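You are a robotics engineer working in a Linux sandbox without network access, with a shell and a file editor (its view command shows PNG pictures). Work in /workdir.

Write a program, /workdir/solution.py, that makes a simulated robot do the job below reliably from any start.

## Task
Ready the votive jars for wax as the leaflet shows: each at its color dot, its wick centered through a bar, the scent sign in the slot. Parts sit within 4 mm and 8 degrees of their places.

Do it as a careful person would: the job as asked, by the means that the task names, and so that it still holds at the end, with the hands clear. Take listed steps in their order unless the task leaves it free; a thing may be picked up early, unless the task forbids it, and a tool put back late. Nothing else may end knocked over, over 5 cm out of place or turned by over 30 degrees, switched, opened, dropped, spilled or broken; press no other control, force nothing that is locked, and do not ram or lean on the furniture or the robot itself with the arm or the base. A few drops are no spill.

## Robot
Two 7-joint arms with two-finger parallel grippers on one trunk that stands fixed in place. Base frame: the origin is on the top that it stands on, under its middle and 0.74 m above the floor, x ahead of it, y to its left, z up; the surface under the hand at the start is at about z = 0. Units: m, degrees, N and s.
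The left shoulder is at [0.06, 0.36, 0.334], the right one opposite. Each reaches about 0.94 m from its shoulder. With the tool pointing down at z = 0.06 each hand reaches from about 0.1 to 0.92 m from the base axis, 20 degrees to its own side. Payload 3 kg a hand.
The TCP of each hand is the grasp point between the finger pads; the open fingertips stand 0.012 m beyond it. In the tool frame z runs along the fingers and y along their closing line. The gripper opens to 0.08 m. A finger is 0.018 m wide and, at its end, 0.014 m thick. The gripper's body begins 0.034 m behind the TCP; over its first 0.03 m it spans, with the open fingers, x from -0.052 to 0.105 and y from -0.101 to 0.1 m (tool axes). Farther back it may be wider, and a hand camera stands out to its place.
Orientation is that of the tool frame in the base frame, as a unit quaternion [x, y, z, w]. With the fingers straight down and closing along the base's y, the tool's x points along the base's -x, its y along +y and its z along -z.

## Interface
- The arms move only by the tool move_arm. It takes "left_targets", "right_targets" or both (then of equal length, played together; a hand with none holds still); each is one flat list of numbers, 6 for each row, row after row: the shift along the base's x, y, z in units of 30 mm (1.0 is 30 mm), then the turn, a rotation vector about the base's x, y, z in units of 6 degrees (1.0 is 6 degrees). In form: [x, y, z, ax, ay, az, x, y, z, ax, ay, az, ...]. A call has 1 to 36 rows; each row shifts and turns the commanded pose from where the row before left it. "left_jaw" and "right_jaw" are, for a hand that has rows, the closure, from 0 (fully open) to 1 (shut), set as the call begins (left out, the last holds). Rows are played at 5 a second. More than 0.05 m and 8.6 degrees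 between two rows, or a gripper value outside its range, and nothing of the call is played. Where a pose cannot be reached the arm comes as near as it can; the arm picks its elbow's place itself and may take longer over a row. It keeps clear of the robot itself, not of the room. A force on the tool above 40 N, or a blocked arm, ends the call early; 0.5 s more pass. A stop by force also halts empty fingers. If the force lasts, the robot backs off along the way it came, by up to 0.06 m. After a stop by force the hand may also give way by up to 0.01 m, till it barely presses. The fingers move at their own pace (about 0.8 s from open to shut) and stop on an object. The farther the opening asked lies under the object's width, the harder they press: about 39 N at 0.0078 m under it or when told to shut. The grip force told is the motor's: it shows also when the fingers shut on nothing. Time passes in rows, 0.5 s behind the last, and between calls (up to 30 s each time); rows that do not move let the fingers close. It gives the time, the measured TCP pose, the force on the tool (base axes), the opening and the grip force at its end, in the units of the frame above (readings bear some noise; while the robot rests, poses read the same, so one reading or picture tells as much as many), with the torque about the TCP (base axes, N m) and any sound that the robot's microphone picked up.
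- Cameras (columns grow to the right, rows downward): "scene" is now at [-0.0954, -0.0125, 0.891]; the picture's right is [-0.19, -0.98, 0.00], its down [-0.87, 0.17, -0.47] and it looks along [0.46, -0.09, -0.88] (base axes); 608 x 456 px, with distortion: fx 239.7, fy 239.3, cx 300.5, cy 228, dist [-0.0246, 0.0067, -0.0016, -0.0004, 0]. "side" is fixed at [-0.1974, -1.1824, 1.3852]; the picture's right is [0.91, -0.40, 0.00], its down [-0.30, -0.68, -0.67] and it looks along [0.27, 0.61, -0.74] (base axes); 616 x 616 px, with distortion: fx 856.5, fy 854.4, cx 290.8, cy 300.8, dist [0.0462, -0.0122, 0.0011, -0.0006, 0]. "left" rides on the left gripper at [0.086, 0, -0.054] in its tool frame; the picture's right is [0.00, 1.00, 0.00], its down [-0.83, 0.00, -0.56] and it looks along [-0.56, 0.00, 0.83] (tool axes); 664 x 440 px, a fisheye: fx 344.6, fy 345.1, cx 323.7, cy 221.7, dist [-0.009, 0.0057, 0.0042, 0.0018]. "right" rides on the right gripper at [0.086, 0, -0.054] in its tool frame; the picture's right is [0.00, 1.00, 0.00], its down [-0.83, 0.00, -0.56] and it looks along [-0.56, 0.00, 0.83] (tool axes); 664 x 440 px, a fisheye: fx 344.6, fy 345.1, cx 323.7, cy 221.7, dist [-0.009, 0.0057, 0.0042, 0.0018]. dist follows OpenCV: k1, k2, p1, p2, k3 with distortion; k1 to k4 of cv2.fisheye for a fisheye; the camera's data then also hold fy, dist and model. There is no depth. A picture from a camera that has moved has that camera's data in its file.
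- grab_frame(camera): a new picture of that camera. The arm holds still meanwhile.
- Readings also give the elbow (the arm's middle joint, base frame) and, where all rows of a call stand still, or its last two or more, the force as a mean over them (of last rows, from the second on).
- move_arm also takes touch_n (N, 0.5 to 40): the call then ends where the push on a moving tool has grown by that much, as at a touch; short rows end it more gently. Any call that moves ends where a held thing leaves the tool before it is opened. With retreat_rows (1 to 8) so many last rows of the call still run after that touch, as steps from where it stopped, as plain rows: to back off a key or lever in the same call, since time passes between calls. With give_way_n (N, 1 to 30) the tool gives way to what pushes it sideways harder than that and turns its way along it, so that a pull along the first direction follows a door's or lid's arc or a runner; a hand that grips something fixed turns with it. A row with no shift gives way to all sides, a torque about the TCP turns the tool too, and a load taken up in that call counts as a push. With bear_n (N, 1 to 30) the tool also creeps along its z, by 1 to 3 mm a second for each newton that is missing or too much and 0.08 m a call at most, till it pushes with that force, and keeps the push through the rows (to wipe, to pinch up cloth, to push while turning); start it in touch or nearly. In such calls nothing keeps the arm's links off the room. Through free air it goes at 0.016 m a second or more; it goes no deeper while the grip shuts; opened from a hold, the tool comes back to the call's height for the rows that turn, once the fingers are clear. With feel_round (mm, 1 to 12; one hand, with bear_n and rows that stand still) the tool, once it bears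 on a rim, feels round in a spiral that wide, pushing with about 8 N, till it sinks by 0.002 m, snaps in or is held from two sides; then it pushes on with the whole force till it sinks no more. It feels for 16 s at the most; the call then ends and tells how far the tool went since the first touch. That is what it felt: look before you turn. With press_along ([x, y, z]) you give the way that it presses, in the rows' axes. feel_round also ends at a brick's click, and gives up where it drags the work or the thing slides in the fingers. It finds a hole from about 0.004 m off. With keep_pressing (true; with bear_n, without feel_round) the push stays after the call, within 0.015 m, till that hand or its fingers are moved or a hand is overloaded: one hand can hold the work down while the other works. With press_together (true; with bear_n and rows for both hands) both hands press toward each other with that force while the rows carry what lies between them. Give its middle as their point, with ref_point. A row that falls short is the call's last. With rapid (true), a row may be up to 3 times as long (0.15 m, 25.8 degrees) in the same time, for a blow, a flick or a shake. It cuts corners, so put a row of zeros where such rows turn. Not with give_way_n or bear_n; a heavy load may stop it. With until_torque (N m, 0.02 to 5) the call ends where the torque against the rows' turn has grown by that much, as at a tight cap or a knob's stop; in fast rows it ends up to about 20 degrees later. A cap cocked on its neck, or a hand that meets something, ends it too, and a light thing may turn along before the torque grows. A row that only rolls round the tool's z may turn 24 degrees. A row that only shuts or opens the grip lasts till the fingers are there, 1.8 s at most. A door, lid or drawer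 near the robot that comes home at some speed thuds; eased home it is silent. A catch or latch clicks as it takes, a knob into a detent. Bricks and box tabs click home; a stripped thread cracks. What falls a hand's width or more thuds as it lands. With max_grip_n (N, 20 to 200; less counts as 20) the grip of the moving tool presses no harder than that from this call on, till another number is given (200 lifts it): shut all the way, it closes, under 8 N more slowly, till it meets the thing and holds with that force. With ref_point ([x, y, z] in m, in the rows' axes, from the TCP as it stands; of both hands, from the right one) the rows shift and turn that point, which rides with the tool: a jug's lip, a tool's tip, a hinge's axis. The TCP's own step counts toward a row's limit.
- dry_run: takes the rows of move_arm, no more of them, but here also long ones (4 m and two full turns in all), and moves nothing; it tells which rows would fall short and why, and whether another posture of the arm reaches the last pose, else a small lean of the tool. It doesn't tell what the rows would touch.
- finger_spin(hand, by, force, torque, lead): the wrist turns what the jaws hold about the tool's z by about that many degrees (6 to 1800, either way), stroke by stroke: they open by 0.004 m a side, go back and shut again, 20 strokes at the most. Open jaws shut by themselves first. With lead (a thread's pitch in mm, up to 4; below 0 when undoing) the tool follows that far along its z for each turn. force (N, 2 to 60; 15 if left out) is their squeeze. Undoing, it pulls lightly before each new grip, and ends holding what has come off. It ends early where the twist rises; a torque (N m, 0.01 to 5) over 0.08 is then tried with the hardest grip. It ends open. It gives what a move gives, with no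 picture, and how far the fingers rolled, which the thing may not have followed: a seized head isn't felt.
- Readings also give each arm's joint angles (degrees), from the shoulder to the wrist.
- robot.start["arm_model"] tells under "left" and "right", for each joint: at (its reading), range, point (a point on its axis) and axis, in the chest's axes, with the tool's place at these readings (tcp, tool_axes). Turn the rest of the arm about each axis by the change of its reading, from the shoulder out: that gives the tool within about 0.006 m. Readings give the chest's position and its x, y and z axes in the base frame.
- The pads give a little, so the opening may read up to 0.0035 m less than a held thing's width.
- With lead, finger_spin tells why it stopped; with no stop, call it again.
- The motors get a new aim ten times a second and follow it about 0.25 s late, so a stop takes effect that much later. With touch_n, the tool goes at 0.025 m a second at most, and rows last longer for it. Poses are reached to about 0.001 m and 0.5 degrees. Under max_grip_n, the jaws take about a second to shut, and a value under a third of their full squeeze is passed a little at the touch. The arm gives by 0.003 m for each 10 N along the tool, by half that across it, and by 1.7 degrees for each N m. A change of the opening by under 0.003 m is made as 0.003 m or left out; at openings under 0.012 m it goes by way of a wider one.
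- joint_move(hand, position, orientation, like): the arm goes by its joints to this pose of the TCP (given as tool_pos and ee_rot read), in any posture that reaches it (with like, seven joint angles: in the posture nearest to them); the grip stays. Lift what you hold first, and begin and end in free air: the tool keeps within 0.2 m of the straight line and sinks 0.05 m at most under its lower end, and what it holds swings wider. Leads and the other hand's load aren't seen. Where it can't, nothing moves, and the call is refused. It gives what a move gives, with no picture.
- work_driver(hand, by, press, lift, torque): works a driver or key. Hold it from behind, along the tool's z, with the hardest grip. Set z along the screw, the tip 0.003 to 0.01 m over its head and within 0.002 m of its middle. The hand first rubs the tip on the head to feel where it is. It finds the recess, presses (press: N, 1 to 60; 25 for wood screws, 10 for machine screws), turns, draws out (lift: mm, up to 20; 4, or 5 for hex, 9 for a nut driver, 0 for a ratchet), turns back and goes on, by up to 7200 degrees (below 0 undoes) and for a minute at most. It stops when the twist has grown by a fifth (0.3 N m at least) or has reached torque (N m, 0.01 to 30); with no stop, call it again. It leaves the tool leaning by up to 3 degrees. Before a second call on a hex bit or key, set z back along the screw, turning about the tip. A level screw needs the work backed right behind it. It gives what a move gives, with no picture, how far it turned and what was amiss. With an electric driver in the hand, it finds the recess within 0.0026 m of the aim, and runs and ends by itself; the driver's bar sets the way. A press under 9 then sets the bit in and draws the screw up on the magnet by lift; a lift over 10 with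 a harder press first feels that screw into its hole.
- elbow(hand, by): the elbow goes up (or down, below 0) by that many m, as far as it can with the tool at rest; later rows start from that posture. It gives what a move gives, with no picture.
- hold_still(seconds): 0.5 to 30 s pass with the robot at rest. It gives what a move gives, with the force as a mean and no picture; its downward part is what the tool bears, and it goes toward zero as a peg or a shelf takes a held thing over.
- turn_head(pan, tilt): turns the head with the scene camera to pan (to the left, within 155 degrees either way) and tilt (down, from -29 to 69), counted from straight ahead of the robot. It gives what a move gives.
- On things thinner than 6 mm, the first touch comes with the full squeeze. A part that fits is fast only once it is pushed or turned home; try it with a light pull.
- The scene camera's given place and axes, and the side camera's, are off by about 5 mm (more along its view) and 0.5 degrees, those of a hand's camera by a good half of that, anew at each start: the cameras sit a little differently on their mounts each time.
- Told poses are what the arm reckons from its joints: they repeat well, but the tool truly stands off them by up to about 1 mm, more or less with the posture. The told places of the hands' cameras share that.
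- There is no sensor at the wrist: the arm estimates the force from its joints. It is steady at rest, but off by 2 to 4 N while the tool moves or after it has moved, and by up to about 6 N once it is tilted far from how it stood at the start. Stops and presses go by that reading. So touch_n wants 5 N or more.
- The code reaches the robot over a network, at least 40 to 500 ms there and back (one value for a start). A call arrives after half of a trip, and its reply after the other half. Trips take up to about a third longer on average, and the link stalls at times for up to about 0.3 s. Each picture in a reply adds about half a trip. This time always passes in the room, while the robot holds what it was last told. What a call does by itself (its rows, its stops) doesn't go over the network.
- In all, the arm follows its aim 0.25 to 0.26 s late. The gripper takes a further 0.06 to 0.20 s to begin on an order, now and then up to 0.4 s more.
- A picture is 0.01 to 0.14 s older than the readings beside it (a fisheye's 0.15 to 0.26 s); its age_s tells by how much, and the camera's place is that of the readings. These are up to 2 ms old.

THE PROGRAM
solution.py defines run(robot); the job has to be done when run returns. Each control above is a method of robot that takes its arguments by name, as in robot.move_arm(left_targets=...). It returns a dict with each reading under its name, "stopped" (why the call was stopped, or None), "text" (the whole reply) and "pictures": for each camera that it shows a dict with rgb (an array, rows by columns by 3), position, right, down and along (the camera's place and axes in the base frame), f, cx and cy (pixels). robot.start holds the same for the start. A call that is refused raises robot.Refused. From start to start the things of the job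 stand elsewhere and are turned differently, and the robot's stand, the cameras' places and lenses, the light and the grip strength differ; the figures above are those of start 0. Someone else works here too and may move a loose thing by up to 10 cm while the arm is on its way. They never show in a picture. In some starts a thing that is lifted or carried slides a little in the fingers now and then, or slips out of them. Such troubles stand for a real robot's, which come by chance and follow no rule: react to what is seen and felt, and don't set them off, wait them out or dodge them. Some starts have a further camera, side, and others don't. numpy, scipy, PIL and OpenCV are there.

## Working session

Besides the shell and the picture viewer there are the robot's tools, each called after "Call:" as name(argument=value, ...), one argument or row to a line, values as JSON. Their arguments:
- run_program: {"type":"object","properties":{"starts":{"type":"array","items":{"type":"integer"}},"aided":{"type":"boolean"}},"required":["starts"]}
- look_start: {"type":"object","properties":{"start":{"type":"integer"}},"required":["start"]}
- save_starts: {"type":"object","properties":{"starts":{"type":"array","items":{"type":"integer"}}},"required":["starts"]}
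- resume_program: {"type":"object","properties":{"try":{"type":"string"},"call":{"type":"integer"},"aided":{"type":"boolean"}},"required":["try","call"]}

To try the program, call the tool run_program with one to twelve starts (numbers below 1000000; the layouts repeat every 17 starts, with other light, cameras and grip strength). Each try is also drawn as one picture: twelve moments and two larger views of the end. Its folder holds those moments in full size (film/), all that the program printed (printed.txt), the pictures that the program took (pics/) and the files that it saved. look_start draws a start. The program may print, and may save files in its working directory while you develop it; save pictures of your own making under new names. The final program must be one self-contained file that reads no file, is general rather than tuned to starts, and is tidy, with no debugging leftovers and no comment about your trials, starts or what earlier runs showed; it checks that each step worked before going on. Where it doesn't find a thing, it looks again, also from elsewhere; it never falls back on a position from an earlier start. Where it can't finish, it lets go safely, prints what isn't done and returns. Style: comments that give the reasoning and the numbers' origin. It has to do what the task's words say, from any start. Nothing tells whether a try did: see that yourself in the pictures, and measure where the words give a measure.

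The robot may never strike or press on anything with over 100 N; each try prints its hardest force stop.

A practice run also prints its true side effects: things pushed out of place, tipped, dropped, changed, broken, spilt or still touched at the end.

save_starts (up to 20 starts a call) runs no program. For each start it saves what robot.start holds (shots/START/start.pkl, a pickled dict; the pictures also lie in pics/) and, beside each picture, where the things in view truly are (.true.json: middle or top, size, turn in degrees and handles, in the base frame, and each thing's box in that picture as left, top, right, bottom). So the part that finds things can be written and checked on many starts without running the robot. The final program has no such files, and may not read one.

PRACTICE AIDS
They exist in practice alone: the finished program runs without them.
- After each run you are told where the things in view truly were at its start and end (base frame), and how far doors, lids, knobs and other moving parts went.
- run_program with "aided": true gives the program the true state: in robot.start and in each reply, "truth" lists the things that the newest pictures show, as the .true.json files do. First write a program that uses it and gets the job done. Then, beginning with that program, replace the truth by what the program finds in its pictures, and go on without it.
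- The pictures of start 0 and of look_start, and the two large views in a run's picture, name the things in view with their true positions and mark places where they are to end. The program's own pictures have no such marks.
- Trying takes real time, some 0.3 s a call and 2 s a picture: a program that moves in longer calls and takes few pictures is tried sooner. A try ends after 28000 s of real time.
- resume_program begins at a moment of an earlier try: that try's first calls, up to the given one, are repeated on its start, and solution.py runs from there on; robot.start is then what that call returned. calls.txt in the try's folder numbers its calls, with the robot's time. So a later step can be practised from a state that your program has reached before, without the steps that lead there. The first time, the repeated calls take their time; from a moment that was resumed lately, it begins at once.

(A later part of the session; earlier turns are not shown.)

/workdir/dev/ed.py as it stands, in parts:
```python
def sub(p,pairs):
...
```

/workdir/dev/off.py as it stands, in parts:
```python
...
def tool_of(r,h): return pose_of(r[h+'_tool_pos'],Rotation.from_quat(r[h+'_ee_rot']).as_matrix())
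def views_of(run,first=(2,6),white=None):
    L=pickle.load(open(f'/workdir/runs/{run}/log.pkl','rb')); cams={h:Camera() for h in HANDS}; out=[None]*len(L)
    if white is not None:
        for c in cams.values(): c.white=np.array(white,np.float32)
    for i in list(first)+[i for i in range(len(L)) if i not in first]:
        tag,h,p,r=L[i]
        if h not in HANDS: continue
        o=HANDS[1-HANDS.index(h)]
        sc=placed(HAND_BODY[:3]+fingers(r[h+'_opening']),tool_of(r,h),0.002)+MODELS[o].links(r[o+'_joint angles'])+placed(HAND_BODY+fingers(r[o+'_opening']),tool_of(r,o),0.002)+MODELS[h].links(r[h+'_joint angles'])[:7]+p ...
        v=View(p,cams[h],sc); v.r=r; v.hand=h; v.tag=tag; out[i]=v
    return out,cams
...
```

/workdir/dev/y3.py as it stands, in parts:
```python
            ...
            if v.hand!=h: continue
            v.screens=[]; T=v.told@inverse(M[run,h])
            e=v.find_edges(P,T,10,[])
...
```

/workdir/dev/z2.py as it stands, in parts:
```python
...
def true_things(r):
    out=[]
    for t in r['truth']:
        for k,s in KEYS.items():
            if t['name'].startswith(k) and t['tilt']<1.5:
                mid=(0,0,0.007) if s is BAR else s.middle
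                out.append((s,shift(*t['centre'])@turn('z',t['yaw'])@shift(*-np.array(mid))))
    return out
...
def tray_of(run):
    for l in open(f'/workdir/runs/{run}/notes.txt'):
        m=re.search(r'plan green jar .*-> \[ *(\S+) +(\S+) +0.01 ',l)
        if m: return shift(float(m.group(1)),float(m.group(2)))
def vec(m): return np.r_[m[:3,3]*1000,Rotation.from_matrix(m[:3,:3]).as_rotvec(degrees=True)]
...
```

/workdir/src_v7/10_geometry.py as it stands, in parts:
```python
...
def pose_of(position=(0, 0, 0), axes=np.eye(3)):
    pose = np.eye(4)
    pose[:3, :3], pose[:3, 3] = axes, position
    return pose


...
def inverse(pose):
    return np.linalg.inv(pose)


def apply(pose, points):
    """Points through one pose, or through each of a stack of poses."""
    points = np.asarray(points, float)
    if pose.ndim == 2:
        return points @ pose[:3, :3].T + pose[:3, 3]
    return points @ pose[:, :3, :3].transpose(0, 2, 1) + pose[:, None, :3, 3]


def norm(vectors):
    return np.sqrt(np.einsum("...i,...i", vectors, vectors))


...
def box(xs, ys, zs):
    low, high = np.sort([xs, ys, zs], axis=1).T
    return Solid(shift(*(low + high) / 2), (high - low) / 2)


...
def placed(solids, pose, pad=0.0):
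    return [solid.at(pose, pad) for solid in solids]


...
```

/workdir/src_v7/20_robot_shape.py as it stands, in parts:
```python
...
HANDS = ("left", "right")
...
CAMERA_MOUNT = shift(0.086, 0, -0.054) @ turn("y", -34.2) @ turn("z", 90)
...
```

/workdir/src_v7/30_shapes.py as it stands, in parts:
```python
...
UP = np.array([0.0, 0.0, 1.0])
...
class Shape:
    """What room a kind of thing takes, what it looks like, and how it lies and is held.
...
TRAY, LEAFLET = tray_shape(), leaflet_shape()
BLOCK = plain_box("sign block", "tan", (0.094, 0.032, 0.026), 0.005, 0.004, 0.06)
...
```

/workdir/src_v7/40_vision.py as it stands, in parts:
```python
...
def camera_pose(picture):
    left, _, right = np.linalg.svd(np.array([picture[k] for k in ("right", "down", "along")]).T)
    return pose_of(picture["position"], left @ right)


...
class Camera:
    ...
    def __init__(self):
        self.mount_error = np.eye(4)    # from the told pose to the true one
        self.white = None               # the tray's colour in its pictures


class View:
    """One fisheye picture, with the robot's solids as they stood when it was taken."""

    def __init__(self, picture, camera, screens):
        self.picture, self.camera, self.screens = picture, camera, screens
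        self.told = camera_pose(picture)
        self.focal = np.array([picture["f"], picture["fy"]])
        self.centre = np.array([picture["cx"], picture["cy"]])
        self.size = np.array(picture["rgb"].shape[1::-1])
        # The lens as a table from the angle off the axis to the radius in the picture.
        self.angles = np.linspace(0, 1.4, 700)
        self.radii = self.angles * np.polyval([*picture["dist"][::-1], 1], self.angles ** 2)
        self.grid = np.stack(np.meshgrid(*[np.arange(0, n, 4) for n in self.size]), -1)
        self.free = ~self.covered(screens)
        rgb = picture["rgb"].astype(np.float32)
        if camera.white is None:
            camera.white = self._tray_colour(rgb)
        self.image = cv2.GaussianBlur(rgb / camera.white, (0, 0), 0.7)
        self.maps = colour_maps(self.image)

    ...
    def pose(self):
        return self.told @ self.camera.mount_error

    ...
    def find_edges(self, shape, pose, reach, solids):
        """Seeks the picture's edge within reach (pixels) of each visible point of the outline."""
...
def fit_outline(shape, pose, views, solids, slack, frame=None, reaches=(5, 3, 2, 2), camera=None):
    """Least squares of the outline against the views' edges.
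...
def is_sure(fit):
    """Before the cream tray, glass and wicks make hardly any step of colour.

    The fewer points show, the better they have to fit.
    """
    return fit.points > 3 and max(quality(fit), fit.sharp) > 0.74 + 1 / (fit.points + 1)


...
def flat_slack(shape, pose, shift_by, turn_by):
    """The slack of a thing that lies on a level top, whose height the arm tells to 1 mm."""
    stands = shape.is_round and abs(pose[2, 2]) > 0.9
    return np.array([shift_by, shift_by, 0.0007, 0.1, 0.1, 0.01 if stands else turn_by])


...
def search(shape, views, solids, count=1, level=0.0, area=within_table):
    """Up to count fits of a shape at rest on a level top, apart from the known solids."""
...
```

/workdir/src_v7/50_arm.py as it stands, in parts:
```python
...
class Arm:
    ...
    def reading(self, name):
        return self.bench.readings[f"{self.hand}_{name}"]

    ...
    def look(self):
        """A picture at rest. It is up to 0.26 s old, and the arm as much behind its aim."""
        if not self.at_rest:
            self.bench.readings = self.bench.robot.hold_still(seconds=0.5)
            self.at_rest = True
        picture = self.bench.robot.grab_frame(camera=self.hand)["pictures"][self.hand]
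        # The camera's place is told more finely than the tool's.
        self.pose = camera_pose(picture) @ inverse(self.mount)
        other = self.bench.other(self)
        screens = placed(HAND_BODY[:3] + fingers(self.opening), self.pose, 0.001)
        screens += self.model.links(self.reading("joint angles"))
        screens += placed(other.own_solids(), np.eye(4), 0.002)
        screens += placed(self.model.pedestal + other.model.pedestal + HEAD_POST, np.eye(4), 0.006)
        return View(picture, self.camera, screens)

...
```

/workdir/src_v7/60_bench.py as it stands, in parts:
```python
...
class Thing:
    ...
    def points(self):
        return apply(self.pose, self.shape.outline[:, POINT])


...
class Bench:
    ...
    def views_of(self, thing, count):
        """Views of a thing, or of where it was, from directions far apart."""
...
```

```bash
cd /workdir/dev; sed "s/T=v.told@inverse(M\[run,h\])/T=v.told@inverse(CAMERA_MOUNT)/" y3.py > y3b.py; cat >> y3b.py <<'EOF'
for k in (0,1):
    r=rows[k::2]; Q=np.c_[(r[:,1]-r[:,0])/2,(r[:,1]+r[:,0])/2,(r[:,2]-r[:,3])/2,(r[:,2]+r[:,3])/2]; print(HANDS[k],Q.mean(0),Q.std(0))
EOF
python3 y3b.py | tail -3; tail -3 y3b.py >> y3.py; python3 y3.py | tail -2
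cat > y6.py <<'EOF'
# sideways offset of held things (true) from the tool: by the readings, and by the told camera
from z2 import *
np.set_printoptions(precision=2)
res=pickle.load(open('z2.pkl','rb')); A=[]
for run in sorted({r for r,h in res}):
    L=pickle.load(open(f'/workdir/runs/{run}/log.pkl','rb'))
    for h in HANDS:
        D=np.array([(camera_pose(p)@inverse(CAMERA_MOUNT)-tool_of(r,h))[:3,3]*1000 for t,hh,p,r in L if hh==h]); rows=[]
        for t,hh,p,r in L:
            if hh!=h or not(0.002<r[h+'_opening']<0.056) or r[h+'_grasp_force']<5: continue
            T1=tool_of(r,h); T2=camera_pose(p)@inverse(CAMERA_MOUNT)
            C=[np.array(x['centre']) for x in r['truth'] if x['name'].startswith(('wick bar','amber','green','blue'))and x['tilt']<3]
            C=[c for c in C if norm(c-T1[:3,3])<0.03]
            if C:
                c=min(C,key=lambda c:norm(c-T1[:3,3])); rows.append([apply(inverse(T),c)[1]*1000 for T in (T1,T2)])
        rows=np.array(rows).reshape(-1,2); A+=list(rows)
        print(run,h[0],'d',D.mean(0),D.std(0),len(rows),np.sqrt((rows**2).mean(0)) if len(rows) else '')
A=np.array(A); print(np.sqrt((A**2).mean(0)),np.median(np.abs(A),0))
EOF
python3 y6.py
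```

```text
[-0.03  1.69  1.38 -3.22] [ 0.08  1.87  1.25 -3.3 ] [2.22 2.17 2.52 2.54]
left [ 0.86  0.81  0.46 -0.8 ] [2.52 0.2  1.76 0.23]
right [ 0.86  0.85  4.14 -1.05] [1.8  0.27 1.67 0.22]
left [ 0.68  0.85  1.14 -0.82] [1.   0.14 1.25 0.14]
right [ 0.54  1.11  1.31 -0.67] [1.16 0.23 1.17 0.19]
023_start22 l d [-0.91 -0.62 -0.12] [0.22 0.19 0.16] 8 [0.45 0.87]
023_start22 r d [-0.24 -0.69  1.47] [0.18 0.15 0.18] 2 [0.41 0.48]
023_start23 l d [ 0.04  1.07 -0.09] [0.18 0.15 0.16] 8 [0.31 1.02]
023_start23 r d [-0.44  0.44  1.64] [0.11 0.15 0.23] 0 
023_start27 l d [-0.75  1.11 -0.14] [0.18 0.18 0.16] 7 [0.38 1.31]
023_start27 r d [-0.82  0.09  1.58] [0.18 0.16 0.18] 0 
024_start34 l d [-0.18 -1.18 -0.28] [0.17 0.2  0.18] 0 
024_start34 r d [ 0.41 -0.83  1.82] [0.17 0.2  0.14] 4 [0.28 1.11]
024_start45 l d [-1.17  0.15 -0.19] [0.25 0.17 0.18] 8 [0.42 0.82]
024_start45 r d [-0.69 -0.51  1.61] [0.18 0.19 0.15] 2 [0.09 0.55]
028_start48 l d [-0.86 -0.37 -0.16] [0.23 0.19 0.16] 7 [0.13 0.59]
028_start48 r d [-0.3  -0.6   1.18] [0.2  0.17 0.15] 2 [0.4  0.71]
028_start50 l d [-0.95  0.49 -0.12] [0.18 0.15 0.15] 4 [0.22 0.57]
028_start50 r d [-0.7  -0.23  1.39] [0.16 0.16 0.14] 4 [0.45 0.72]
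028_start57 l d [-0.27 -0.98 -0.14] [0.19 0.15 0.14] 8 [0.36 1.17]
028_start57 r d [ 0.31 -0.52  1.53] [0.17 0.18 0.15] 2 [0.14 0.55]
031_start57 l d [-0.28 -0.94 -0.13] [0.2  0.15 0.16] 8 [0.32 1.1 ]
031_start57 r d [ 0.35 -0.46  1.52] [0.2  0.2  0.19] 0 
031_start58 l d [ 1.08 -0.1  -0.24] [0.17 0.16 0.16] 3 [0.36 0.48]
031_start58 r d [0.47 0.37 1.6 ] [0.21 0.19 0.17] 5 [0.7  0.58]
031_start59 l d [ 0.88  0.42 -0.17] [0.24 0.19 0.17] 4 [0.15 0.58]
031_start59 r d [0.2  0.49 1.39] [0.19 0.22 0.14] 6 [0.35 0.54]
031_start60 l d [-1.12 -0.35 -0.13] [0.21 0.19 0.15] 9 [0.56 1.45]
031_start60 r d [-0.43 -0.68  1.42] [0.18 0.14 0.19] 3 [0.98 1.06]
031_start61 l d [ 1.11 -0.03 -0.16] [0.2  0.17 0.16] 6 [0.48 0.51]
031_start61 r d [0.39 0.33 1.59] [0.16 0.14 0.19] 0 
031_start62 l d [ 0.25 -0.78 -0.11] [0.17 0.2  0.15] 8 [0.39 0.59]
031_start62 r d [ 0.47 -0.36  1.22] [0.22 0.17 0.15] 2 [0.97 0.73]
031_start63 l d [ 0.61  0.7  -0.03] [0.18 0.16 0.16] 6 [0.3  0.25]
031_start63 r d [-0.03  0.47  1.22] [0.21 0.22 0.13] 0 
031_start64 l d [ 0.54  1.14 -0.28] [0.2  0.2  0.16] 6 [0.34 1.05]
031_start64 r d [-0.28  0.82  1.72] [0.23 0.12 0.19] 0 
[0.42 0.9 ] [0.29 0.68]
```

```bash
cd /workdir/dev; cat ed.py; cat > y7.py <<'EOF'
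# calibration variants: told camera / readings; errors of close and wide fits against the truth
from z2 import *
np.set_printoptions(precision=1)
res=pickle.load(open('z2.pkl','rb'))
def pads(x=0.0088,y=0.008,tip=0.0095,back=-0.006):
    X,Y=np.eye(3)[:2]
    e=[((x,s*y,z),UP,X,0*UP,s*Y,0.002*UP) for s in (-1,1) for z in np.linspace(-0.004,0.007,8)]
    e+=[((x,yy,tip),Y,X,0*UP,UP,0.002*UP) for yy in np.linspace(-0.005,0.005,8)]
    e+=[((-x,yy,back),Y,X,0*UP,-X,0.002*UP) for yy in np.linspace(-0.005,0.005,8)]
    return Shape('pads','dark',[box((-0.001,0.001),(-0.001,0.001),(0,0.001))],[np.array(e,float)])
P=pads()
def pad_res(own):
    G=[[],[],[],[]]
    for v in own:
        sc,v.screens=v.screens,[]; e=v.find_edges(P,v.tool,10,[]); v.screens=sc
        g=np.where(e.points[:,1]<-0.007,0,np.where(e.points[:,1]>0.007,1,np.where(e.points[:,0]>0,2,3)))
        for k in range(4):
            if (g==k).any(): G[k].append(np.median(e.offsets[g==k]))
    m=[np.median(g) for g in G]
    return np.array([m[1]-m[0],m[1]+m[0],m[2]-m[3],m[2]+m[3]])/2
def evaluate(V,n,h):
    E=[]
    for v in [v for v in V[n:] if v.hand==h][:24]:
        T=true_things(v.r)
        for s,p in T:
            if norm(p[:3,3]-v.pose[:3,3])>0.22 or s is BLOCK: continue
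            f=fit_outline(s,p,[v],[x for s2,p2 in T if p2 is not p for x in placed(s2.solids,p2)],flat_slack(s,p,.0015,1.5),reaches=(6,4,3,2))
            if is_sure(f): E.append((f.pose-p)[:2,3]*1000)
    return np.sqrt(np.mean(np.square(E))*2)
def load(run):
    L=pickle.load(open(f'/workdir/runs/{run}/log.pkl','rb'))
    first=[[i for i,l in enumerate(L) if l[1]==h][0] for h in HANDS]; del L
    V,cams=views_of(run,first); n=int(re.search(r' p(\d+) ',open(f'/workdir/runs/{run}/notes.txt').readline()).group(1))+1
    return V,cams,n
if __name__=='__main__':
  S={}
  for run in sorted({r for r,h in res}):
    V,cams,n=load(run)
    for var in ('told','read'):
        out=[];tr=[]
        for v in V:
            C=camera_pose(v.picture); v.tool=pose_of(v.r[v.hand+'_tool_pos'],(C@inverse(CAMERA_MOUNT))[:3,:3])
            v.told=C if var=='told' else v.tool@CAMERA_MOUNT
        for h in HANDS:
            own=[v for v in V[:n] if v.hand==h]; cams[h].mount_error=np.eye(4)
            fit=fit_outline(TRAY,tray_of(run),own,[],np.array([.01,.01,1e-5,.05,.05,3]),reaches=(10,7,4,3,2,2),camera=cams[h]); tr.append(vec(fit.pose)[:2])
            e=evaluate(V,n,h); pr=pad_res(own); S.setdefault(var,[]).append(np.r_[e,pr])
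            out+=[h[0],f'{fit.sharp:.2f} close {e:.2f}',pr]
        S.setdefault(var+'t',[]).append(tr[0]-tr[1]); print(run,var,*out,'tray',tr[0]-tr[1],flush=True)
    del V
  np.set_printoptions(precision=2)
  for k,x in S.items(): print(k,np.mean(x,0),np.std(x,0))
EOF
timeout 570 python3 y7.py
```

```text
def sub(p,pairs):
    p='/workdir/src/'+p; s=open(p).read()
    for a,b in pairs:
        if isinstance(a,tuple):
            i=s.index(a[0]); j=s.index(a[1],i) if a[1] else len(s); s=s[:i]+b+s[j:]
        else:
            assert s.count(a)==1,(p,a,s.count(a)); s=s.replace(a,b)
    open(p,'w').write(s)
023_start22 told l 1.00 close 1.23 [-1.1  1.1  3.1 -0.5] r 1.00 close 0.77 [-1.8  1.4  1.6 -0.5] tray [-0.8 -0.5]
023_start22 read l 1.00 close 0.60 [ 1.   1.   0.6 -0.6] r 1.00 close 0.65 [ 0.4  1.2  1.5 -0.6] tray [-0.2 -0.5]
023_start23 told l 1.00 close 1.32 [ 3.9  0.9  0.3 -0.4] r 1.00 close 0.69 [ 3.   1.7  0.5 -0.4] tray [1.1 0.5]
023_start23 read l 1.00 close 0.73 [-0.1  1.   0.  -0.7] r 1.00 close 0.37 [ 1.1  1.4  0.3 -0.4] tray [0.3 0. ]
023_start27 told l 1.00 close 1.32 [ 4.2  1.2  1.8 -0.4] r 1.00 close 1.13 [ 2.4  1.6  1.3 -0.2] tray [-0.3  0.9]
023_start27 read l 1.00 close 0.68 [ 1.9  1.  -0.1 -0.6] r 1.00 close 0.79 [ 1.9  1.1 -0.4 -0.3] tray [-0.2  0.3]
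024_start34 told l 1.00 close 1.67 [-4.5  0.7 -0.1 -0.5] r 1.00 close 1.27 [-2.9  1.  -0.4 -0.3] tray [-0.8 -0.5]
024_start34 read l 1.00 close 0.94 [ 0.6  0.6  0.2 -0.7] r 1.00 close 0.48 [ 0.2  1.2  1.5 -0.4] tray [-0.1  0.1]
024_start45 told l 1.00 close 1.31 [-0.3  1.2  2.4 -0.2] r 0.99 close 1.35 [-2.   1.4  1.4 -0.3] tray [-0.6  0.3]
024_start45 read l 1.00 close 0.85 [ 0.8  1.   0.5 -0.4] r 1.00 close 0.60 [ 1.4  1.1 -0.2 -0.5] tray [ 0.1 -0.3]
028_start48 told l 1.00 close 0.97 [-1.   1.1 -0.2 -0.8] r 1.00 close 0.98 [-0.3  1.3  1.1 -0.1] tray [-0.4  0.7]
028_start48 read l 1.00 close 0.95 [ 1.4  1.  -1.  -0.2] r 1.00 close 0.74 [ 0.3  1.2  0.7 -0.3] tray [0.  0.6]
028_start50 told l 1.00 close 1.08 [ 2.3  1.5  2.7 -0.4] r 1.00 close 1.25 [0.9 1.5 1.  0.1] tray [0.5 0.8]
028_start50 read l 1.00 close 0.71 [ 1.3  1.2  0.4 -0.9] r 1.00 close 0.82 [ 1.9  1.2 -0.8 -0.4] tray [0.7 0.1]
028_start57 told l 1.00 close 1.07 [-1.   0.9 -0.1 -0.2] r 1.00 close 0.56 [ 0.7  0.9  0.8 -0.6] tray [-0.2 -1.1]
028_start57 read l 1.00 close 0.69 [ 1.7  1.   0.3 -0.6] r 1.00 close 0.92 [ 2.3  1.2  1.1 -0.6] tray [ 0.3 -0.4]
031_start57 told l 1.00 close 1.11 [-1.5  1.  -1.6 -1. ] r 1.00 close 0.85 [ 1.   1.1  0.4 -0.5] tray [-0.4 -1.1]
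031_start57 read l 1.00 close 0.65 [ 0.8  1.1  0.1 -0.8] r 1.00 close 0.83 [ 2.3  1.  -0.4 -0.7] tray [ 0.2 -0.5]
031_start58 told l 1.00 close 1.17 [ 1.4  0.9 -1.8 -0.6] r 1.00 close 0.99 [ 1.2  1.3  0.3 -0.3] tray [ 0.8 -1.4]
031_start58 read l 1.00 close 0.68 [ 1.5  1.3  1.3 -0.5] r 1.00 close 0.70 [-0.1  1.4  0.8 -0.7] tray [ 0.1 -0.9]
031_start59 told l 1.00 close 1.31 [ 3.   0.6 -0.1 -1. ] r 1.00 close 0.97 [ 3.8  1.2 -0.3 -0.6] tray [ 1.2 -0.1]
031_start59 read l 1.00 close 0.87 [ 1.5  0.8  0.6 -0.7] r 1.00 close 0.80 [ 1.9  1.2 -0.2 -0.6] tray [0.6 0.1]
031_start60 told l 1.00 close 1.78 [-0.7  1.   0.6 -0.3] r 1.00 close 0.69 [-0.8  1.6  2.1 -0.3] tray [-1.8  0.7]
031_start60 read l 1.00 close 0.93 [ 0.5  0.9  0.2 -0.6] r 1.00 close 0.71 [ 0.4  1.2  0.6 -0.5] tray [-1.2  0.8]
031_start61 told l 1.00 close 1.38 [-0.4  0.5 -2.8 -1.1] r 1.00 close 0.88 [ 1.9  1.  -0.5 -0.4] tray [ 0.2 -0.6]
031_start61 read l 1.00 close 0.63 [-0.   1.  -0.1 -0.7] r 1.00 close 0.55 [ 0.8  1.1 -0.1 -0.5] tray [-0.4  0. ]
031_start62 told l 1.00 close 0.95 [-0.3  0.8 -1.6 -0.8] r 1.00 close 0.73 [-0.5  1.2  0.4 -0.4] tray [-0.7 -0.8]
031_start62 read l 1.00 close 0.79 [ 1.7  0.9 -0.5 -0.7] r 1.00 close 0.67 [ 0.5  1.1  0.8 -0.6] tray [-0.5 -0.3]
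031_start63 told l 1.00 close 1.30 [ 2.5  0.5 -0.2 -0.9] r 1.00 close 0.87 [ 0.8  0.8 -0.5 -0.7] tray [ 0.8 -0. ]
031_start63 read l 1.00 close 0.76 [ 1.2  0.7  0.6 -0.8] r 1.00 close 0.58 [ 0.1  0.8 -0.4 -0.8] tray [ 0.4 -0.2]
031_start64 told l 1.00 close 1.34 [ 4.   0.6  0.  -0.8] r 1.00 close 1.13 [ 4.3  1.1 -0.1 -0.5] tray [0.3 0.5]
031_start64 read l 1.00 close 0.63 [ 0.9  0.9  0.  -0.7] r 1.00 close 0.52 [ 1.9  1.   0.  -0.7] tray [-0.6  0.4]
told [ 1.11  0.7   1.09  0.36 -0.5 ] [0.27 2.2  0.31 1.28 0.27]
toldt [-0.07 -0.1 ] [0.8  0.74]
read [ 0.71  1.06  1.05  0.25 -0.59] [0.14 0.71 0.18 0.61 0.16]
readt [-0.04 -0.04] [0.47 0.42]
```

```bash
cd /workdir/dev; python3 - <<'EOF'
from ed import sub
sub('40_vision.py',[
('''    def __init__(self, picture, camera, screens):
        self.picture, self.camera, self.screens = picture, camera, screens
        self.told = camera_pose(picture)
''','''    def __init__(self, picture, told, camera, screens):
        self.picture, self.told, self.camera, self.screens = picture, told, camera, screens
'''),
])
sub('50_arm.py',[
('''        # The camera's place is told more finely than the tool's.
        self.pose = camera_pose(picture) @ inverse(self.mount)
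''','''        # The camera's axes are told more finely than the tool's. Its place is up to 2 mm off
        # along the base's axes, which no fit of the mount makes up for; the tool's place is not.
        self.pose[:3, :3] = (camera_pose(picture) @ inverse(self.mount))[:3, :3]
'''),
('return View(picture, self.camera, screens)','return View(picture, self.pose @ self.mount, self.camera, screens)'),
])
EOF
grep -n "self.pose\b" ../src/50_arm.py | head -40; grep -n "arm.pose" ../src/[678]*.py | grep "= arm.pose$"
```

```text
46:        self.pose = pose_of(self.model.chest + told["tcp"],
48:        self.mount = inverse(self.pose) @ camera_pose(start["pictures"][hand])
69:        return links + placed(HAND_BODY + fingers(self.opening), self.pose)
179:        rows = rows_between(np.concatenate([[self.pose], poses[keep]]))
191:            self.pose = pose_of(self.reading("tool_pos"),
200:        return self.play(rows_between(straight(self.pose, goal, step)), **options)
206:            note('down', np.round((self.pose - poses[-1])[:3, 3] * 1000, 1), stopped and stopped[:20], self.reading('wrist_force'))
208:            if stopped or (self.pose - pose)[2, 3] > 0.002:
220:        lowest = min(apply(self.pose @ solid.pose, solid.samples)[:, 2].min() - solid.pad
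223:            self.slide(shift(z=PARTS_HEIGHT + TRAVEL_GAP - lowest) @ self.pose)
229:        chain = self.route(self.pose, goal, carried, self.bench.obstacles(self))
238:        distance, angle = apart(self.pose, goal)
258:        self.pose[:3, :3] = (camera_pose(picture) @ inverse(self.mount))[:3, :3]
260:        screens = placed(HAND_BODY[:3] + fingers(self.opening), self.pose, 0.001)
264:        return View(picture, self.pose @ self.mount, self.camera, screens)
279:        return apart(self.pose, self.parking_pose)[0] < 0.02
../src/70_handling.py:240:                arm.way_out = arm.pose
../src/70_handling.py:368:            arm.way_out = arm.pose
```

```bash
cd /workdir/dev; python3 - <<'EOF'
from ed import sub
sub('50_arm.py',[
('''        self.pose[:3, :3] = (camera_pose(picture) @ inverse(self.mount))[:3, :3]
''','''        self.pose = pose_of(self.reading("tool_pos"),
                            (camera_pose(picture) @ inverse(self.mount))[:3, :3])
'''),
])
s=open('off.py').read()
s=s.replace("v=View(p,cams[h],sc)","v=View(p,pose_of(r[h+'_tool_pos'],(camera_pose(p)@inverse(CAMERA_MOUNT))[:3,:3])@CAMERA_MOUNT,cams[h],sc)")
open('off.py','w').write(s)
EOF
cat build.sh; cat sum.py; bash build.sh; rm -rf ../runs/s_0*
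```

```text
#!/bin/bash
cd /workdir; cat src/*.py dev/spy.py dev/e7.py > solution.py; python3 -c "import solution"
# compact summary of run folders
import sys,re,glob
for d in sys.argv[1:]:
    for f in sorted(glob.glob(f'/workdir/runs/{d}*/notes.txt'),key=lambda f:int(re.search(r'start(\d+)',f).group(1))):
        L=open(f).read().splitlines(); print('==',f.split('/')[-2],'plans',sum(' plan ' in l for l in L))
        for l in L:
            bad=any(k in l for k in ('TROUBLE','noway','UNSURE','END','TRUE')) or ('SLID' in l and 'load2' not in l)
            m=re.search(r'err\[([^\]]*)\]',l)
            if m and max(abs(float(x)) for x in m.group(1).split())>3: bad=True
            if bad: print('  ',re.sub(r' cpu\d+','',l)[:150])
```

Call:
run_program(
  starts=[60,64,65,66,67,68],
  aided=true,
)

```text
start 60: the program ran to its end; ended at 594 s after 364 calls; force stops 0; side effects: none; picture: runs/032_start60/film.png
truly, at the start (base frame, m): amber votive jar middle [0.203, 0.074, 0.031], turned 65.0 degrees; tabbed wick middle [0.302, -0.242, 0.045], turned -119.0 degrees; wick bar middle [0.249, -0.139, 0.007], turned -110.0 degrees; green votive jar middle [0.347, 0.21, 0.031], turned 129.0 degrees; tabbed wick middle [0.37, -0.226, 0.045], turned -59.0 degrees; wick bar middle [0.322, -0.342, 0.007], turned -36.0 degrees; blue votive jar middle [0.058, 0.194, 0.031], turned 140.0 degrees; tabbed wick middle [0.231, -0.273, 0.045], turned -110.0 degrees; wick bar middle [0.435, -0.427, 0.007], turned 14.0 degrees; scent sign middle [0.53, -0.246, 0.038], turned -65.0 degrees; leaflet middle [0.62, 0.035, 0.133], turned -88.0 degrees; scent oil tin middle [0.699, -0.52, 0.055], turned 0.0 degrees; sign block middle [0.53, -0.246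, 0.013], turned -65.0 degrees
truly, at the end (base frame, m): amber votive jar middle [0.35, 0.08, 0.041], turned 123.0 degrees; tabbed wick middle [0.35, 0.079, 0.063], turned -119.0 degrees; wick bar middle [0.349, -0.12, 0.075], turned 0.0 degrees; green votive jar middle [0.349, -0.02, 0.041], turned 129.0 degrees; tabbed wick middle [0.349, -0.12, 0.063], turned -58.0 degrees; wick bar middle [0.349, -0.02, 0.075], turned 180.0 degrees; blue votive jar middle [0.349, -0.12, 0.041], turned 110.0 degrees; tabbed wick middle [0.35, -0.021, 0.063], turned -114.0 degrees; wick bar middle [0.349, 0.08, 0.075], turned 0.0 degrees; scent sign middle [0.407, -0.021, 0.04], turned -90.0 degrees

start 64: the program ran to its end; ended at 517 s after 331 calls; force stops 0; side effects: none; picture: runs/032_start64/film.png
truly, at the start (base frame, m): amber votive jar middle [0.214, 0.151, 0.031], turned -61.0 degrees; tabbed wick middle [0.12, -0.064, 0.045], turned -86.0 degrees; wick bar middle [0.39, -0.198, 0.007], turned 57.0 degrees; green votive jar middle [0.443, 0.223, 0.031], turned -179.0 degrees; tabbed wick middle [0.241, -0.204, 0.045], turned -114.0 degrees; wick bar middle [0.414, -0.315, 0.007], turned 163.0 degrees; blue votive jar middle [0.324, 0.382, 0.031], turned -178.0 degrees; tabbed wick middle [0.271, -0.356, 0.045], turned -79.0 degrees; wick bar middle [0.45, -0.392, 0.007], turned 166.0 degrees; scent sign middle [0.455, -0.194, 0.038], turned -89.0 degrees; leaflet middle [0.608, 0.012, 0.133], turned -96.0 degrees; scent oil tin middle [0.699, -0.47, 0.055], turned 0.0 degrees; sign block middle [0.455, -0.194, 0.013], turned -89.0 degrees; soy wax box middle [0.689, 0.53, 0.07], turned -84.0 degrees
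truly, at the end (base frame, m): amber votive jar middle [0.349, 0.13, 0.041], turned 14.0 degrees; tabbed wick middle [0.349, 0.031, 0.063], turned -98.0 degrees; wick bar middle [0.349, 0.13, 0.075], turned -180.0 degrees; green votive jar middle [0.349, 0.03, 0.041], turned -179.0 degrees; tabbed wick middle [0.349, -0.07, 0.063], turned -121.0 degrees; wick bar middle [0.347, -0.07, 0.075], turned 0.0 degrees; blue votive jar middle [0.349, -0.07, 0.041], turned 168.0 degrees; tabbed wick middle [0.349, 0.13, 0.063], turned -97.0 degrees; wick bar middle [0.35, 0.03, 0.075], turned -180.0 degrees; scent sign middle [0.407, 0.029, 0.04], turned -90.0 degrees

start 65: the program ran to its end; ended at 519 s after 347 calls; force stops 0; side effects: none; picture: runs/032_start65/film.png
truly, at the start (base frame, m): amber votive jar middle [0.251, 0.194, 0.031], turned -24.0 degrees; tabbed wick middle [0.126, -0.136, 0.045], turned -101.0 degrees; wick bar middle [0.304, -0.198, 0.007], turned -14.0 degrees; green votive jar middle [0.45, 0.095, 0.031], turned 0.0 degrees; tabbed wick middle [0.322, -0.354, 0.045], turned -91.0 degrees; wick bar middle [0.275, -0.291, 0.007], turned 94.0 degrees; blue votive jar middle [0.091, 0.203, 0.031], turned 16.0 degrees; tabbed wick middle [0.217, -0.365, 0.045], turned -109.0 degrees; wick bar middle [0.4, -0.336, 0.007], turned -127.0 degrees; scent sign middle [0.513, -0.248, 0.038], turned -79.0 degrees; scent oil tin middle [0.649, -0.52, 0.055], turned 0.0 degrees; leaflet middle [0.611, 0.064, 0.133], turned -89.0 degrees; sign block middle [0.513, -0.248, 0.013], turned -79.0 degrees
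truly, at the end (base frame, m): amber votive jar middle [0.299, 0.08, 0.041], turned 35.0 degrees; tabbed wick middle [0.299, -0.019, 0.063], turned -97.0 degrees; wick bar middle [0.299, 0.08, 0.075], turned 0.0 degrees; green votive jar middle [0.299, -0.02, 0.041], turned 0.0 degrees; tabbed wick middle [0.3, -0.12, 0.063], turned 163.0 degrees; wick bar middle [0.299, -0.121, 0.075], turned 0.0 degrees; blue votive jar middle [0.3, -0.12, 0.041], turned 15.0 degrees; tabbed wick middle [0.3, 0.081, 0.063], turned -109.0 degrees; wick bar middle [0.299, -0.02, 0.075], turned -180.0 degrees; scent sign middle [0.357, -0.02, 0.04], turned -90.0 degrees

start 66: the program ran to its end; ended at 541 s after 356 calls; force stops 0; side effects: none; picture: runs/032_start66/film.png
truly, at the start (base frame, m): amber votive jar middle [0.285, 0.231, 0.031], turned 94.0 degrees; tabbed wick middle [0.19, -0.201, 0.045], turned -124.0 degrees; wick bar middle [0.485, -0.119, 0.007], turned -83.0 degrees; green votive jar middle [0.442, 0.226, 0.031], turned 53.0 degrees; tabbed wick middle [0.329, -0.348, 0.045], turned -111.0 degrees; wick bar middle [0.4, -0.331, 0.007], turned -23.0 degrees; blue votive jar middle [0.293, 0.375, 0.031], turned 179.0 degrees; tabbed wick middle [0.298, -0.273, 0.045], turned -116.0 degrees; wick bar middle [0.297, -0.437, 0.007], turned -108.0 degrees; scent sign middle [0.506, -0.304, 0.038], turned -116.0 degrees; leaflet middle [0.64, -0.017, 0.133], turned -88.0 degrees; sign block middle [0.506, -0.304, 0.013], turned -116.0 degrees; scent oil tin middle [0.699, -0.52, 0.055], turned 0.0 degrees; soy wax box middle [0.689, 0.48, 0.07], turned -84.0 degrees
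truly, at the end (base frame, m): amber votive jar middle [0.35, 0.079, 0.041], turned 139.0 degrees; tabbed wick middle [0.349, 0.08, 0.063], turned -128.0 degrees; wick bar middle [0.35, 0.08, 0.075], turned 0.0 degrees; green votive jar middle [0.349, -0.02, 0.041], turned 54.0 degrees; tabbed wick middle [0.35, -0.02, 0.063], turned 143.0 degrees; wick bar middle [0.35, -0.021, 0.075], turned -180.0 degrees; blue votive jar middle [0.35, -0.12, 0.041], turned 163.0 degrees; tabbed wick middle [0.349, -0.119, 0.063], turned -113.0 degrees; wick bar middle [0.349, -0.121, 0.075], turned -180.0 degrees; scent sign middle [0.408, -0.019, 0.04], turned -90.0 degrees

start 67: the program ran to its end; ended at 505 s after 332 calls; force stops 0; side effects: none; picture: runs/032_start67/film.png
truly, at the start (base frame, m): amber votive jar middle [0.231, 0.1, 0.031], turned 168.0 degrees; tabbed wick middle [0.142, -0.209, 0.045], turned -113.0 degrees; wick bar middle [0.457, -0.302, 0.007], turned 37.0 degrees; green votive jar middle [0.324, 0.308, 0.031], turned 121.0 degrees; tabbed wick middle [0.372, -0.321, 0.045], turned -79.0 degrees; wick bar middle [0.396, -0.401, 0.007], turned 24.0 degrees; blue votive jar middle [0.134, 0.193, 0.031], turned -36.0 degrees; tabbed wick middle [0.168, -0.283, 0.045], turned -109.0 degrees; wick bar middle [0.342, -0.494, 0.007], turned 54.0 degrees; scent sign middle [0.554, -0.206, 0.038], turned -107.0 degrees; leaflet middle [0.59, 0.084, 0.133], turned -84.0 degrees; sign block middle [0.554, -0.206, 0.013], turned -107.0 degrees; scent oil tin middle [0.699, -0.57, 0.055], turned 0.0 degrees
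truly, at the end (base frame, m): amber votive jar middle [0.35, 0.03, 0.041], turned 167.0 degrees; tabbed wick middle [0.349, -0.17, 0.063], turned -108.0 degrees; wick bar middle [0.35, 0.031, 0.075], turned 0.0 degrees; green votive jar middle [0.349, -0.07, 0.041], turned 121.0 degrees; tabbed wick middle [0.348, -0.071, 0.063], turned -71.0 degrees; wick bar middle [0.349, -0.07, 0.075], turned 0.0 degrees; blue votive jar middle [0.35, -0.17, 0.041], turned -51.0 degrees; tabbed wick middle [0.35, 0.03, 0.063], turned -110.0 degrees; wick bar middle [0.349, -0.17, 0.075], turned 0.0 degrees; scent sign middle [0.407, -0.071, 0.04], turned -90.0 degrees

start 68: the program ran to its end; ended at 276 s after 133 calls; force stops 0; side effects: none; picture: runs/032_start68/film.png
truly, at the start (base frame, m): amber votive jar middle [0.437, 0.102, 0.031], turned -127.0 degrees; tabbed wick middle [0.215, -0.281, 0.045], turned -99.0 degrees; wick bar middle [0.391, -0.345, 0.007], turned -16.0 degrees; green votive jar middle [0.487, 0.253, 0.031], turned -95.0 degrees; tabbed wick middle [0.319, -0.404, 0.045], turned -128.0 degrees; wick bar middle [0.471, -0.432, 0.007], turned -48.0 degrees; blue votive jar middle [0.238, 0.131, 0.031], turned -57.0 degrees; tabbed wick middle [0.195, -0.4, 0.006], turned -110.0 degrees; wick bar middle [0.438, -0.507, 0.007], turned 6.0 degrees; scent sign middle [0.548, -0.323, 0.038], turned -95.0 degrees; leaflet middle [0.64, 0.004, 0.133], turned -87.0 degrees; sign block middle [0.548, -0.323, 0.013], turned -95.0 degrees; scent oil tin middle [0.699, -0.62, 0.055], turned 0.0 degrees
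truly, at the end (base frame, m): amber votive jar middle [0.437, 0.102, 0.031], turned -127.0 degrees; tabbed wick middle [0.215, -0.281, 0.045], turned -99.0 degrees; wick bar middle [0.391, -0.345, 0.007], turned -16.0 degrees; green votive jar middle [0.487, 0.253, 0.031], turned -95.0 degrees; tabbed wick middle [0.181, -0.048, 0.045], turned -173.0 degrees; wick bar middle [0.471, -0.432, 0.007], turned -48.0 degrees; blue votive jar middle [0.238, 0.131, 0.031], turned -57.0 degrees; tabbed wick middle [0.195, -0.4, 0.006], turned -110.0 degrees; wick bar middle [0.438, -0.507, 0.007], turned 6.0 degrees; scent sign middle [0.548, -0.323, 0.038], turned -95.0 degrees
Trying again, since no arm has a way to take the next part.
Trying again, since no arm has a way to take the next part.
Trying again, since no arm has a way to take the next part.
Trying again, since no arm has a way to take the next part.
Trying again, since no arm has a way to take the next part.
Trying again, since no arm has a way to take the next part.
Trying again, since no arm has a way to take the next part.
Trying again, since no arm has a way to take the next part.
Trying again, since no arm has a way to take the next part.
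Trying again, since no arm has a way to take the next part.
```

```bash
cd /workdir/dev; python3 sum.py 032 | cut -c1-170 | head -50; sed 's/ cpu[0-9]*//' ../runs/032_start68/notes.txt | cut -c1-170 | head -70
```

```text
== 032_start60 plans 13
   [73 p15 121s] refit amber jar err[25.2 47.7 -0. ] t0/0 s0.06c-0.10n108 GONE
   [90 p19 142s] refit amber jar err[25.2 47.7 -0. ] t0/0 s0.09c-0.08n460 GONE
   [147 p30 232s] noway the right arm would fall short of the blue jar
   [147 p30 232s] noway the right hand has no free way
   [165 p34 266s] TRUE slide blue [ 1.2 1.7 -0.3] tilt 0 at [ 0.349 -0.12 0.063]
   [259 p54 422s] TRUE slide wick bar [ 0.9 -0.8 -2.6] tilt 4 at [ 0.35 -0.119 0.117]
   [259 p54 422s] load bar err[-1.1 0.2 1.3] y-0.2 t4/4 s0.96c0.98n46 SLID [ 0.5 0.1 0.4 -0. -4.5 0. ] 0.017
   [286 p60 461s] TRUE slide wick bar [ 2. 0.4 -2.5] tilt 5 at [ 0.35 -0.019 0.119]
   [286 p60 461s] load bar err[-0.2 0.3 0.2] y0.2 t4/5 s0.97c0.59n30 SLID [-0. 0. 0.5 0. 4.3 -0. ] 0.017
   [362 p75 588s] END []
== 032_start64 plans 10
   [251 p54 394s] TRUE slide wick bar [ 1.6 0.5 -1.1] tilt 0 at [ 0.348 -0.069 0.119]
   [272 p58 428s] load bar err[0.1 1. 2.3] y-0.6 t1/0 s0.98c0.96n48 SLID [ 0.7 0.8 -2.2 0. 0.9 -0.2] 0.017
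   [329 p68 512s] END []
== 032_start65 plans 11
   [271 p57 415s] load bar err[-0. 0. 0.3] y-0.3 t5/4 s0.85c0.90n46 SLID [-0.6 0. -0.4 -0.1 4.6 0.4] 0.0172
   [345 p72 514s] END []
== 032_start66 plans 12
   [222 p47 342s] refit bar err[-2. 51.1 -0. ] y-1.9 t0/0 s0.02c-0.00n66 GONE
   [239 p51 365s] refit bar err[-2. 51.1 -0. ] y-1.9 t0/0 s0.06c-0.00n264 GONE
   [354 p74 536s] END []
== 032_start67 plans 11
   [123 p25 185s] noway the right arm would fall short of the blue jar
   [330 p68 498s] END []
== 032_start68 plans 12
   [77 p16 109s] refit wick err[-26.4 3.4 -0.1] t95/96 s0.82c0.56n57 s0.89c0.82n37 
   [100 p20 148s] noway the right arm would fall short of the wick
   [100 p20 148s] TROUBLE no arm has a way to take the next part
   [103 p20 158s] noway the right arm would fall short of the wick
   [103 p20 158s] TROUBLE no arm has a way to take the next part
   [106 p20 168s] noway the right arm would fall short of the wick
   [106 p20 168s] TROUBLE no arm has a way to take the next part
   [109 p20 180s] noway the right arm would fall short of the wick
   [109 p20 180s] TROUBLE no arm has a way to take the next part
   [112 p20 192s] noway the right arm would fall short of the wick
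   [112 p20 192s] TROUBLE no arm has a way to take the next part
   [115 p20 204s] noway the right arm would fall short of the wick
   [115 p20 204s] TROUBLE no arm has a way to take the next part
   [118 p20 217s] noway the right arm would fall short of the wick
   [118 p20 217s] TROUBLE no arm has a way to take the next part
   [121 p20 230s] noway the right arm would fall short of the wick
   [121 p20 230s] TROUBLE no arm has a way to take the next part
   [124 p20 244s] noway the right arm would fall short of the wick
   [124 p20 244s] TROUBLE no arm has a way to take the next part
   [127 p20 257s] noway the right arm would fall short of the wick
   [127 p20 257s] TROUBLE no arm has a way to take the next part
   [130 p20 272s] noway the right arm would fall short of the wick
   [130 p20 272s] TROUBLE no arm has a way to take the next part
   [130 p20 272s] TROUBLE final no arm has a way to take the next part
[72 p15 75s] found amber jar err[ 0.2 -0.2 -0. ] t0/0 s0.77c0.77n863
[72 p15 75s] found green jar err[-0.6 0.4 -0. ] t0/0 s0.93c0.79n542
[72 p15 75s] found blue jar err[-0.1 -0. -0. ] t0/0 s0.81c0.71n629
[72 p15 75s] found sign block err[ 0.2 0.2 -0. ] y0.3 t0/0 s0.80c0.55n256
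[72 p15 75s] found sign err[-0.3 0.3 -0. ] y-0.0 t0/0 s0.96c0.68n192
[72 p15 75s] found bar err[ 0.6 -1.6 -0. ] y0.6 t0/0 s0.80c0.68n298
[72 p15 75s] found bar err[-0.1 0.4 -0. ] y0.0 t0/0 s0.82c0.68n265
[72 p15 75s] found bar err[ 0.8 0.4 -0. ] y0.2 t0/0 s0.78c0.57n225
[72 p15 75s] found wick err[-0.2 -0.9 -0. ] t0/0 s0.98c0.68n165
[72 p15 75s] found wick err[-0.5 -0.7 -0. ] t0/0 s0.95c0.74n162
[72 p15 75s] found wick err[-1.9 -1. -0.2] t95/96 s0.86c0.52n160
[72 p15 75s] later wick [ 0.1931 -0.401 0.0058] inf
[72 p15 75s] plan wick 0.8 left [ 0.3185 -0.4047 0.081 -104.9862 -30.0503 0.0312] -> [ 0.18 -0.0486 0. ]
[77 p16 109s] refit wick err[-0.1 -1. -0. ] t0/0 s0.95c0.43n56 
[77 p16 109s] refit bar err[ 1.1 -0.8 -0. ] y0.5 t0/0 s0.96c0.61n70 
[77 p16 109s] refit bar err[ 0.8 0.3 -0. ] y-0.1 t0/0 s0.96c0.80n68 
[77 p16 109s] refit wick err[-26.4 3.4 -0.1] t95/96 s0.82c0.56n57 s0.89c0.82n37 
[80 p17 113s] refit wick err[-0.1 -1.1 -0. ] t0/0 s0.82c0.09n56 
[81 p17 116s] held [ 0.3 0. -1.2 -0. -0.1 -0. ] 0.0029
[84 p18 118s] load wick err[ 0.1 -1.1 0.3] t0/0 s0.91c0.23n47 [-0.2 -0. -0.1 0.1 0.1 -0. ] 0.0029
[88 p19 124s] load wick err[-1.1 -0.8 0.8] t0/0 s0.94c0.27n47 [-0.1 0.1 -0.2 -0. 0.1 0. ] 0.0029
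[89 p19 125s] down [-0. 0. 25.7] None [2.7, -0.1, -0.2]
[90 p19 126s] down [ 0.1 -0.1 23.7] None [1.8, -0.3, 0.2]
[91 p19 127s] down [ 0.2 -0.7 20.6] stopped in row 3 (le [1.1, -0.5, -1.3]
[95 p20 132s] refit wick err[-0.9 -0.9 -0. ] t0/0 s0.98c0.41n56 
[95 p20 132s] later wick [ 0.1686 -0.3966 0.0059] inf
[95 p20 132s] plan wick 12.09 right [ 0.1816 -0.4008 0.0162 -18.2736 45.2592 0.2768] -> [ 0.0952 -0.1686 0.01 ]
[100 p20 148s] noway the right arm would fall short of the wick
[100 p20 148s] TROUBLE no arm has a way to take the next part
[100 p20 148s] later wick [ 0.1686 -0.3966 0.0059] inf
[100 p20 148s] plan wick 13.59 right [ 0.1816 -0.4008 0.0162 -18.2736 45.2592 0.2768] -> [ 0.0952 -0.1686 0.01 ]
[103 p20 158s] noway the right arm would fall short of the wick
[103 p20 158s] TROUBLE no arm has a way to take the next part
[103 p20 158s] later wick [ 0.1686 -0.3966 0.0059] inf
[103 p20 158s] plan wick 15.09 right [ 0.1816 -0.4008 0.0162 -18.2736 45.2592 0.2768] -> [ 0.0952 -0.1686 0.01 ]
[106 p20 168s] noway the right arm would fall short of the wick
[106 p20 168s] TROUBLE no arm has a way to take the next part
[106 p20 168s] later wick [ 0.1686 -0.3966 0.0059] inf
[106 p20 168s] plan wick 16.59 right [ 0.1816 -0.4008 0.0162 -18.2736 45.2592 0.2768] -> [ 0.0952 -0.1686 0.01 ]
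[109 p20 180s] noway the right arm would fall short of the wick
[109 p20 180s] TROUBLE no arm has a way to take the next part
[109 p20 180s] later wick [ 0.1686 -0.3966 0.0059] inf
[109 p20 180s] plan wick 18.09 right [ 0.1816 -0.4008 0.0162 -18.2736 45.2592 0.2768] -> [ 0.0952 -0.1686 0.01 ]
[112 p20 192s] noway the right arm would fall short of the wick
[112 p20 192s] TROUBLE no arm has a way to take the next part
[112 p20 192s] later wick [ 0.1686 -0.3966 0.0059] inf
[112 p20 192s] plan wick 19.59 right [ 0.1816 -0.4008 0.0162 -18.2736 45.2592 0.2768] -> [ 0.0952 -0.1686 0.01 ]
[115 p20 204s] noway the right arm would fall short of the wick
[115 p20 204s] TROUBLE no arm has a way to take the next part
[115 p20 204s] later wick [ 0.1686 -0.3966 0.0059] inf
[115 p20 204s] plan wick 21.09 right [ 0.1816 -0.4008 0.0162 -18.2736 45.2592 0.2768] -> [ 0.0952 -0.1686 0.01 ]
[118 p20 217s] noway the right arm would fall short of the wick
[118 p20 217s] TROUBLE no arm has a way to take the next part
[118 p20 217s] later wick [ 0.1686 -0.3966 0.0059] inf
[118 p20 217s] plan wick 22.59 right [ 0.1816 -0.4008 0.0162 -18.2736 45.2592 0.2768] -> [ 0.0952 -0.1686 0.01 ]
[121 p20 230s] noway the right arm would fall short of the wick
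[121 p20 230s] TROUBLE no arm has a way to take the next part
[121 p20 230s] later wick [ 0.1686 -0.3966 0.0059] inf
[121 p20 230s] plan wick 24.09 right [ 0.1816 -0.4008 0.0162 -18.2736 45.2592 0.2768] -> [ 0.0952 -0.1686 0.01 ]
[124 p20 244s] noway the right arm would fall short of the wick
[124 p20 244s] TROUBLE no arm has a way to take the next part
[124 p20 244s] later wick [ 0.1686 -0.3966 0.0059] inf
[124 p20 244s] plan wick 25.59 right [ 0.1816 -0.4008 0.0162 -18.2736 45.2592 0.2768] -> [ 0.0952 -0.1686 0.01 ]
[127 p20 257s] noway the right arm would fall short of the wick
[127 p20 257s] TROUBLE no arm has a way to take the next part
[127 p20 257s] later wick [ 0.1686 -0.3966 0.0059] inf
[127 p20 257s] plan wick 27.09 right [ 0.1816 -0.4008 0.0162 -18.2736 45.2592 0.2768] -> [ 0.0952 -0.1686 0.01 ]
[130 p20 272s] noway the right arm would fall short of the wick
[130 p20 272s] TROUBLE no arm has a way to take the next part
[130 p20 272s] TROUBLE final no arm has a way to take the next part
```

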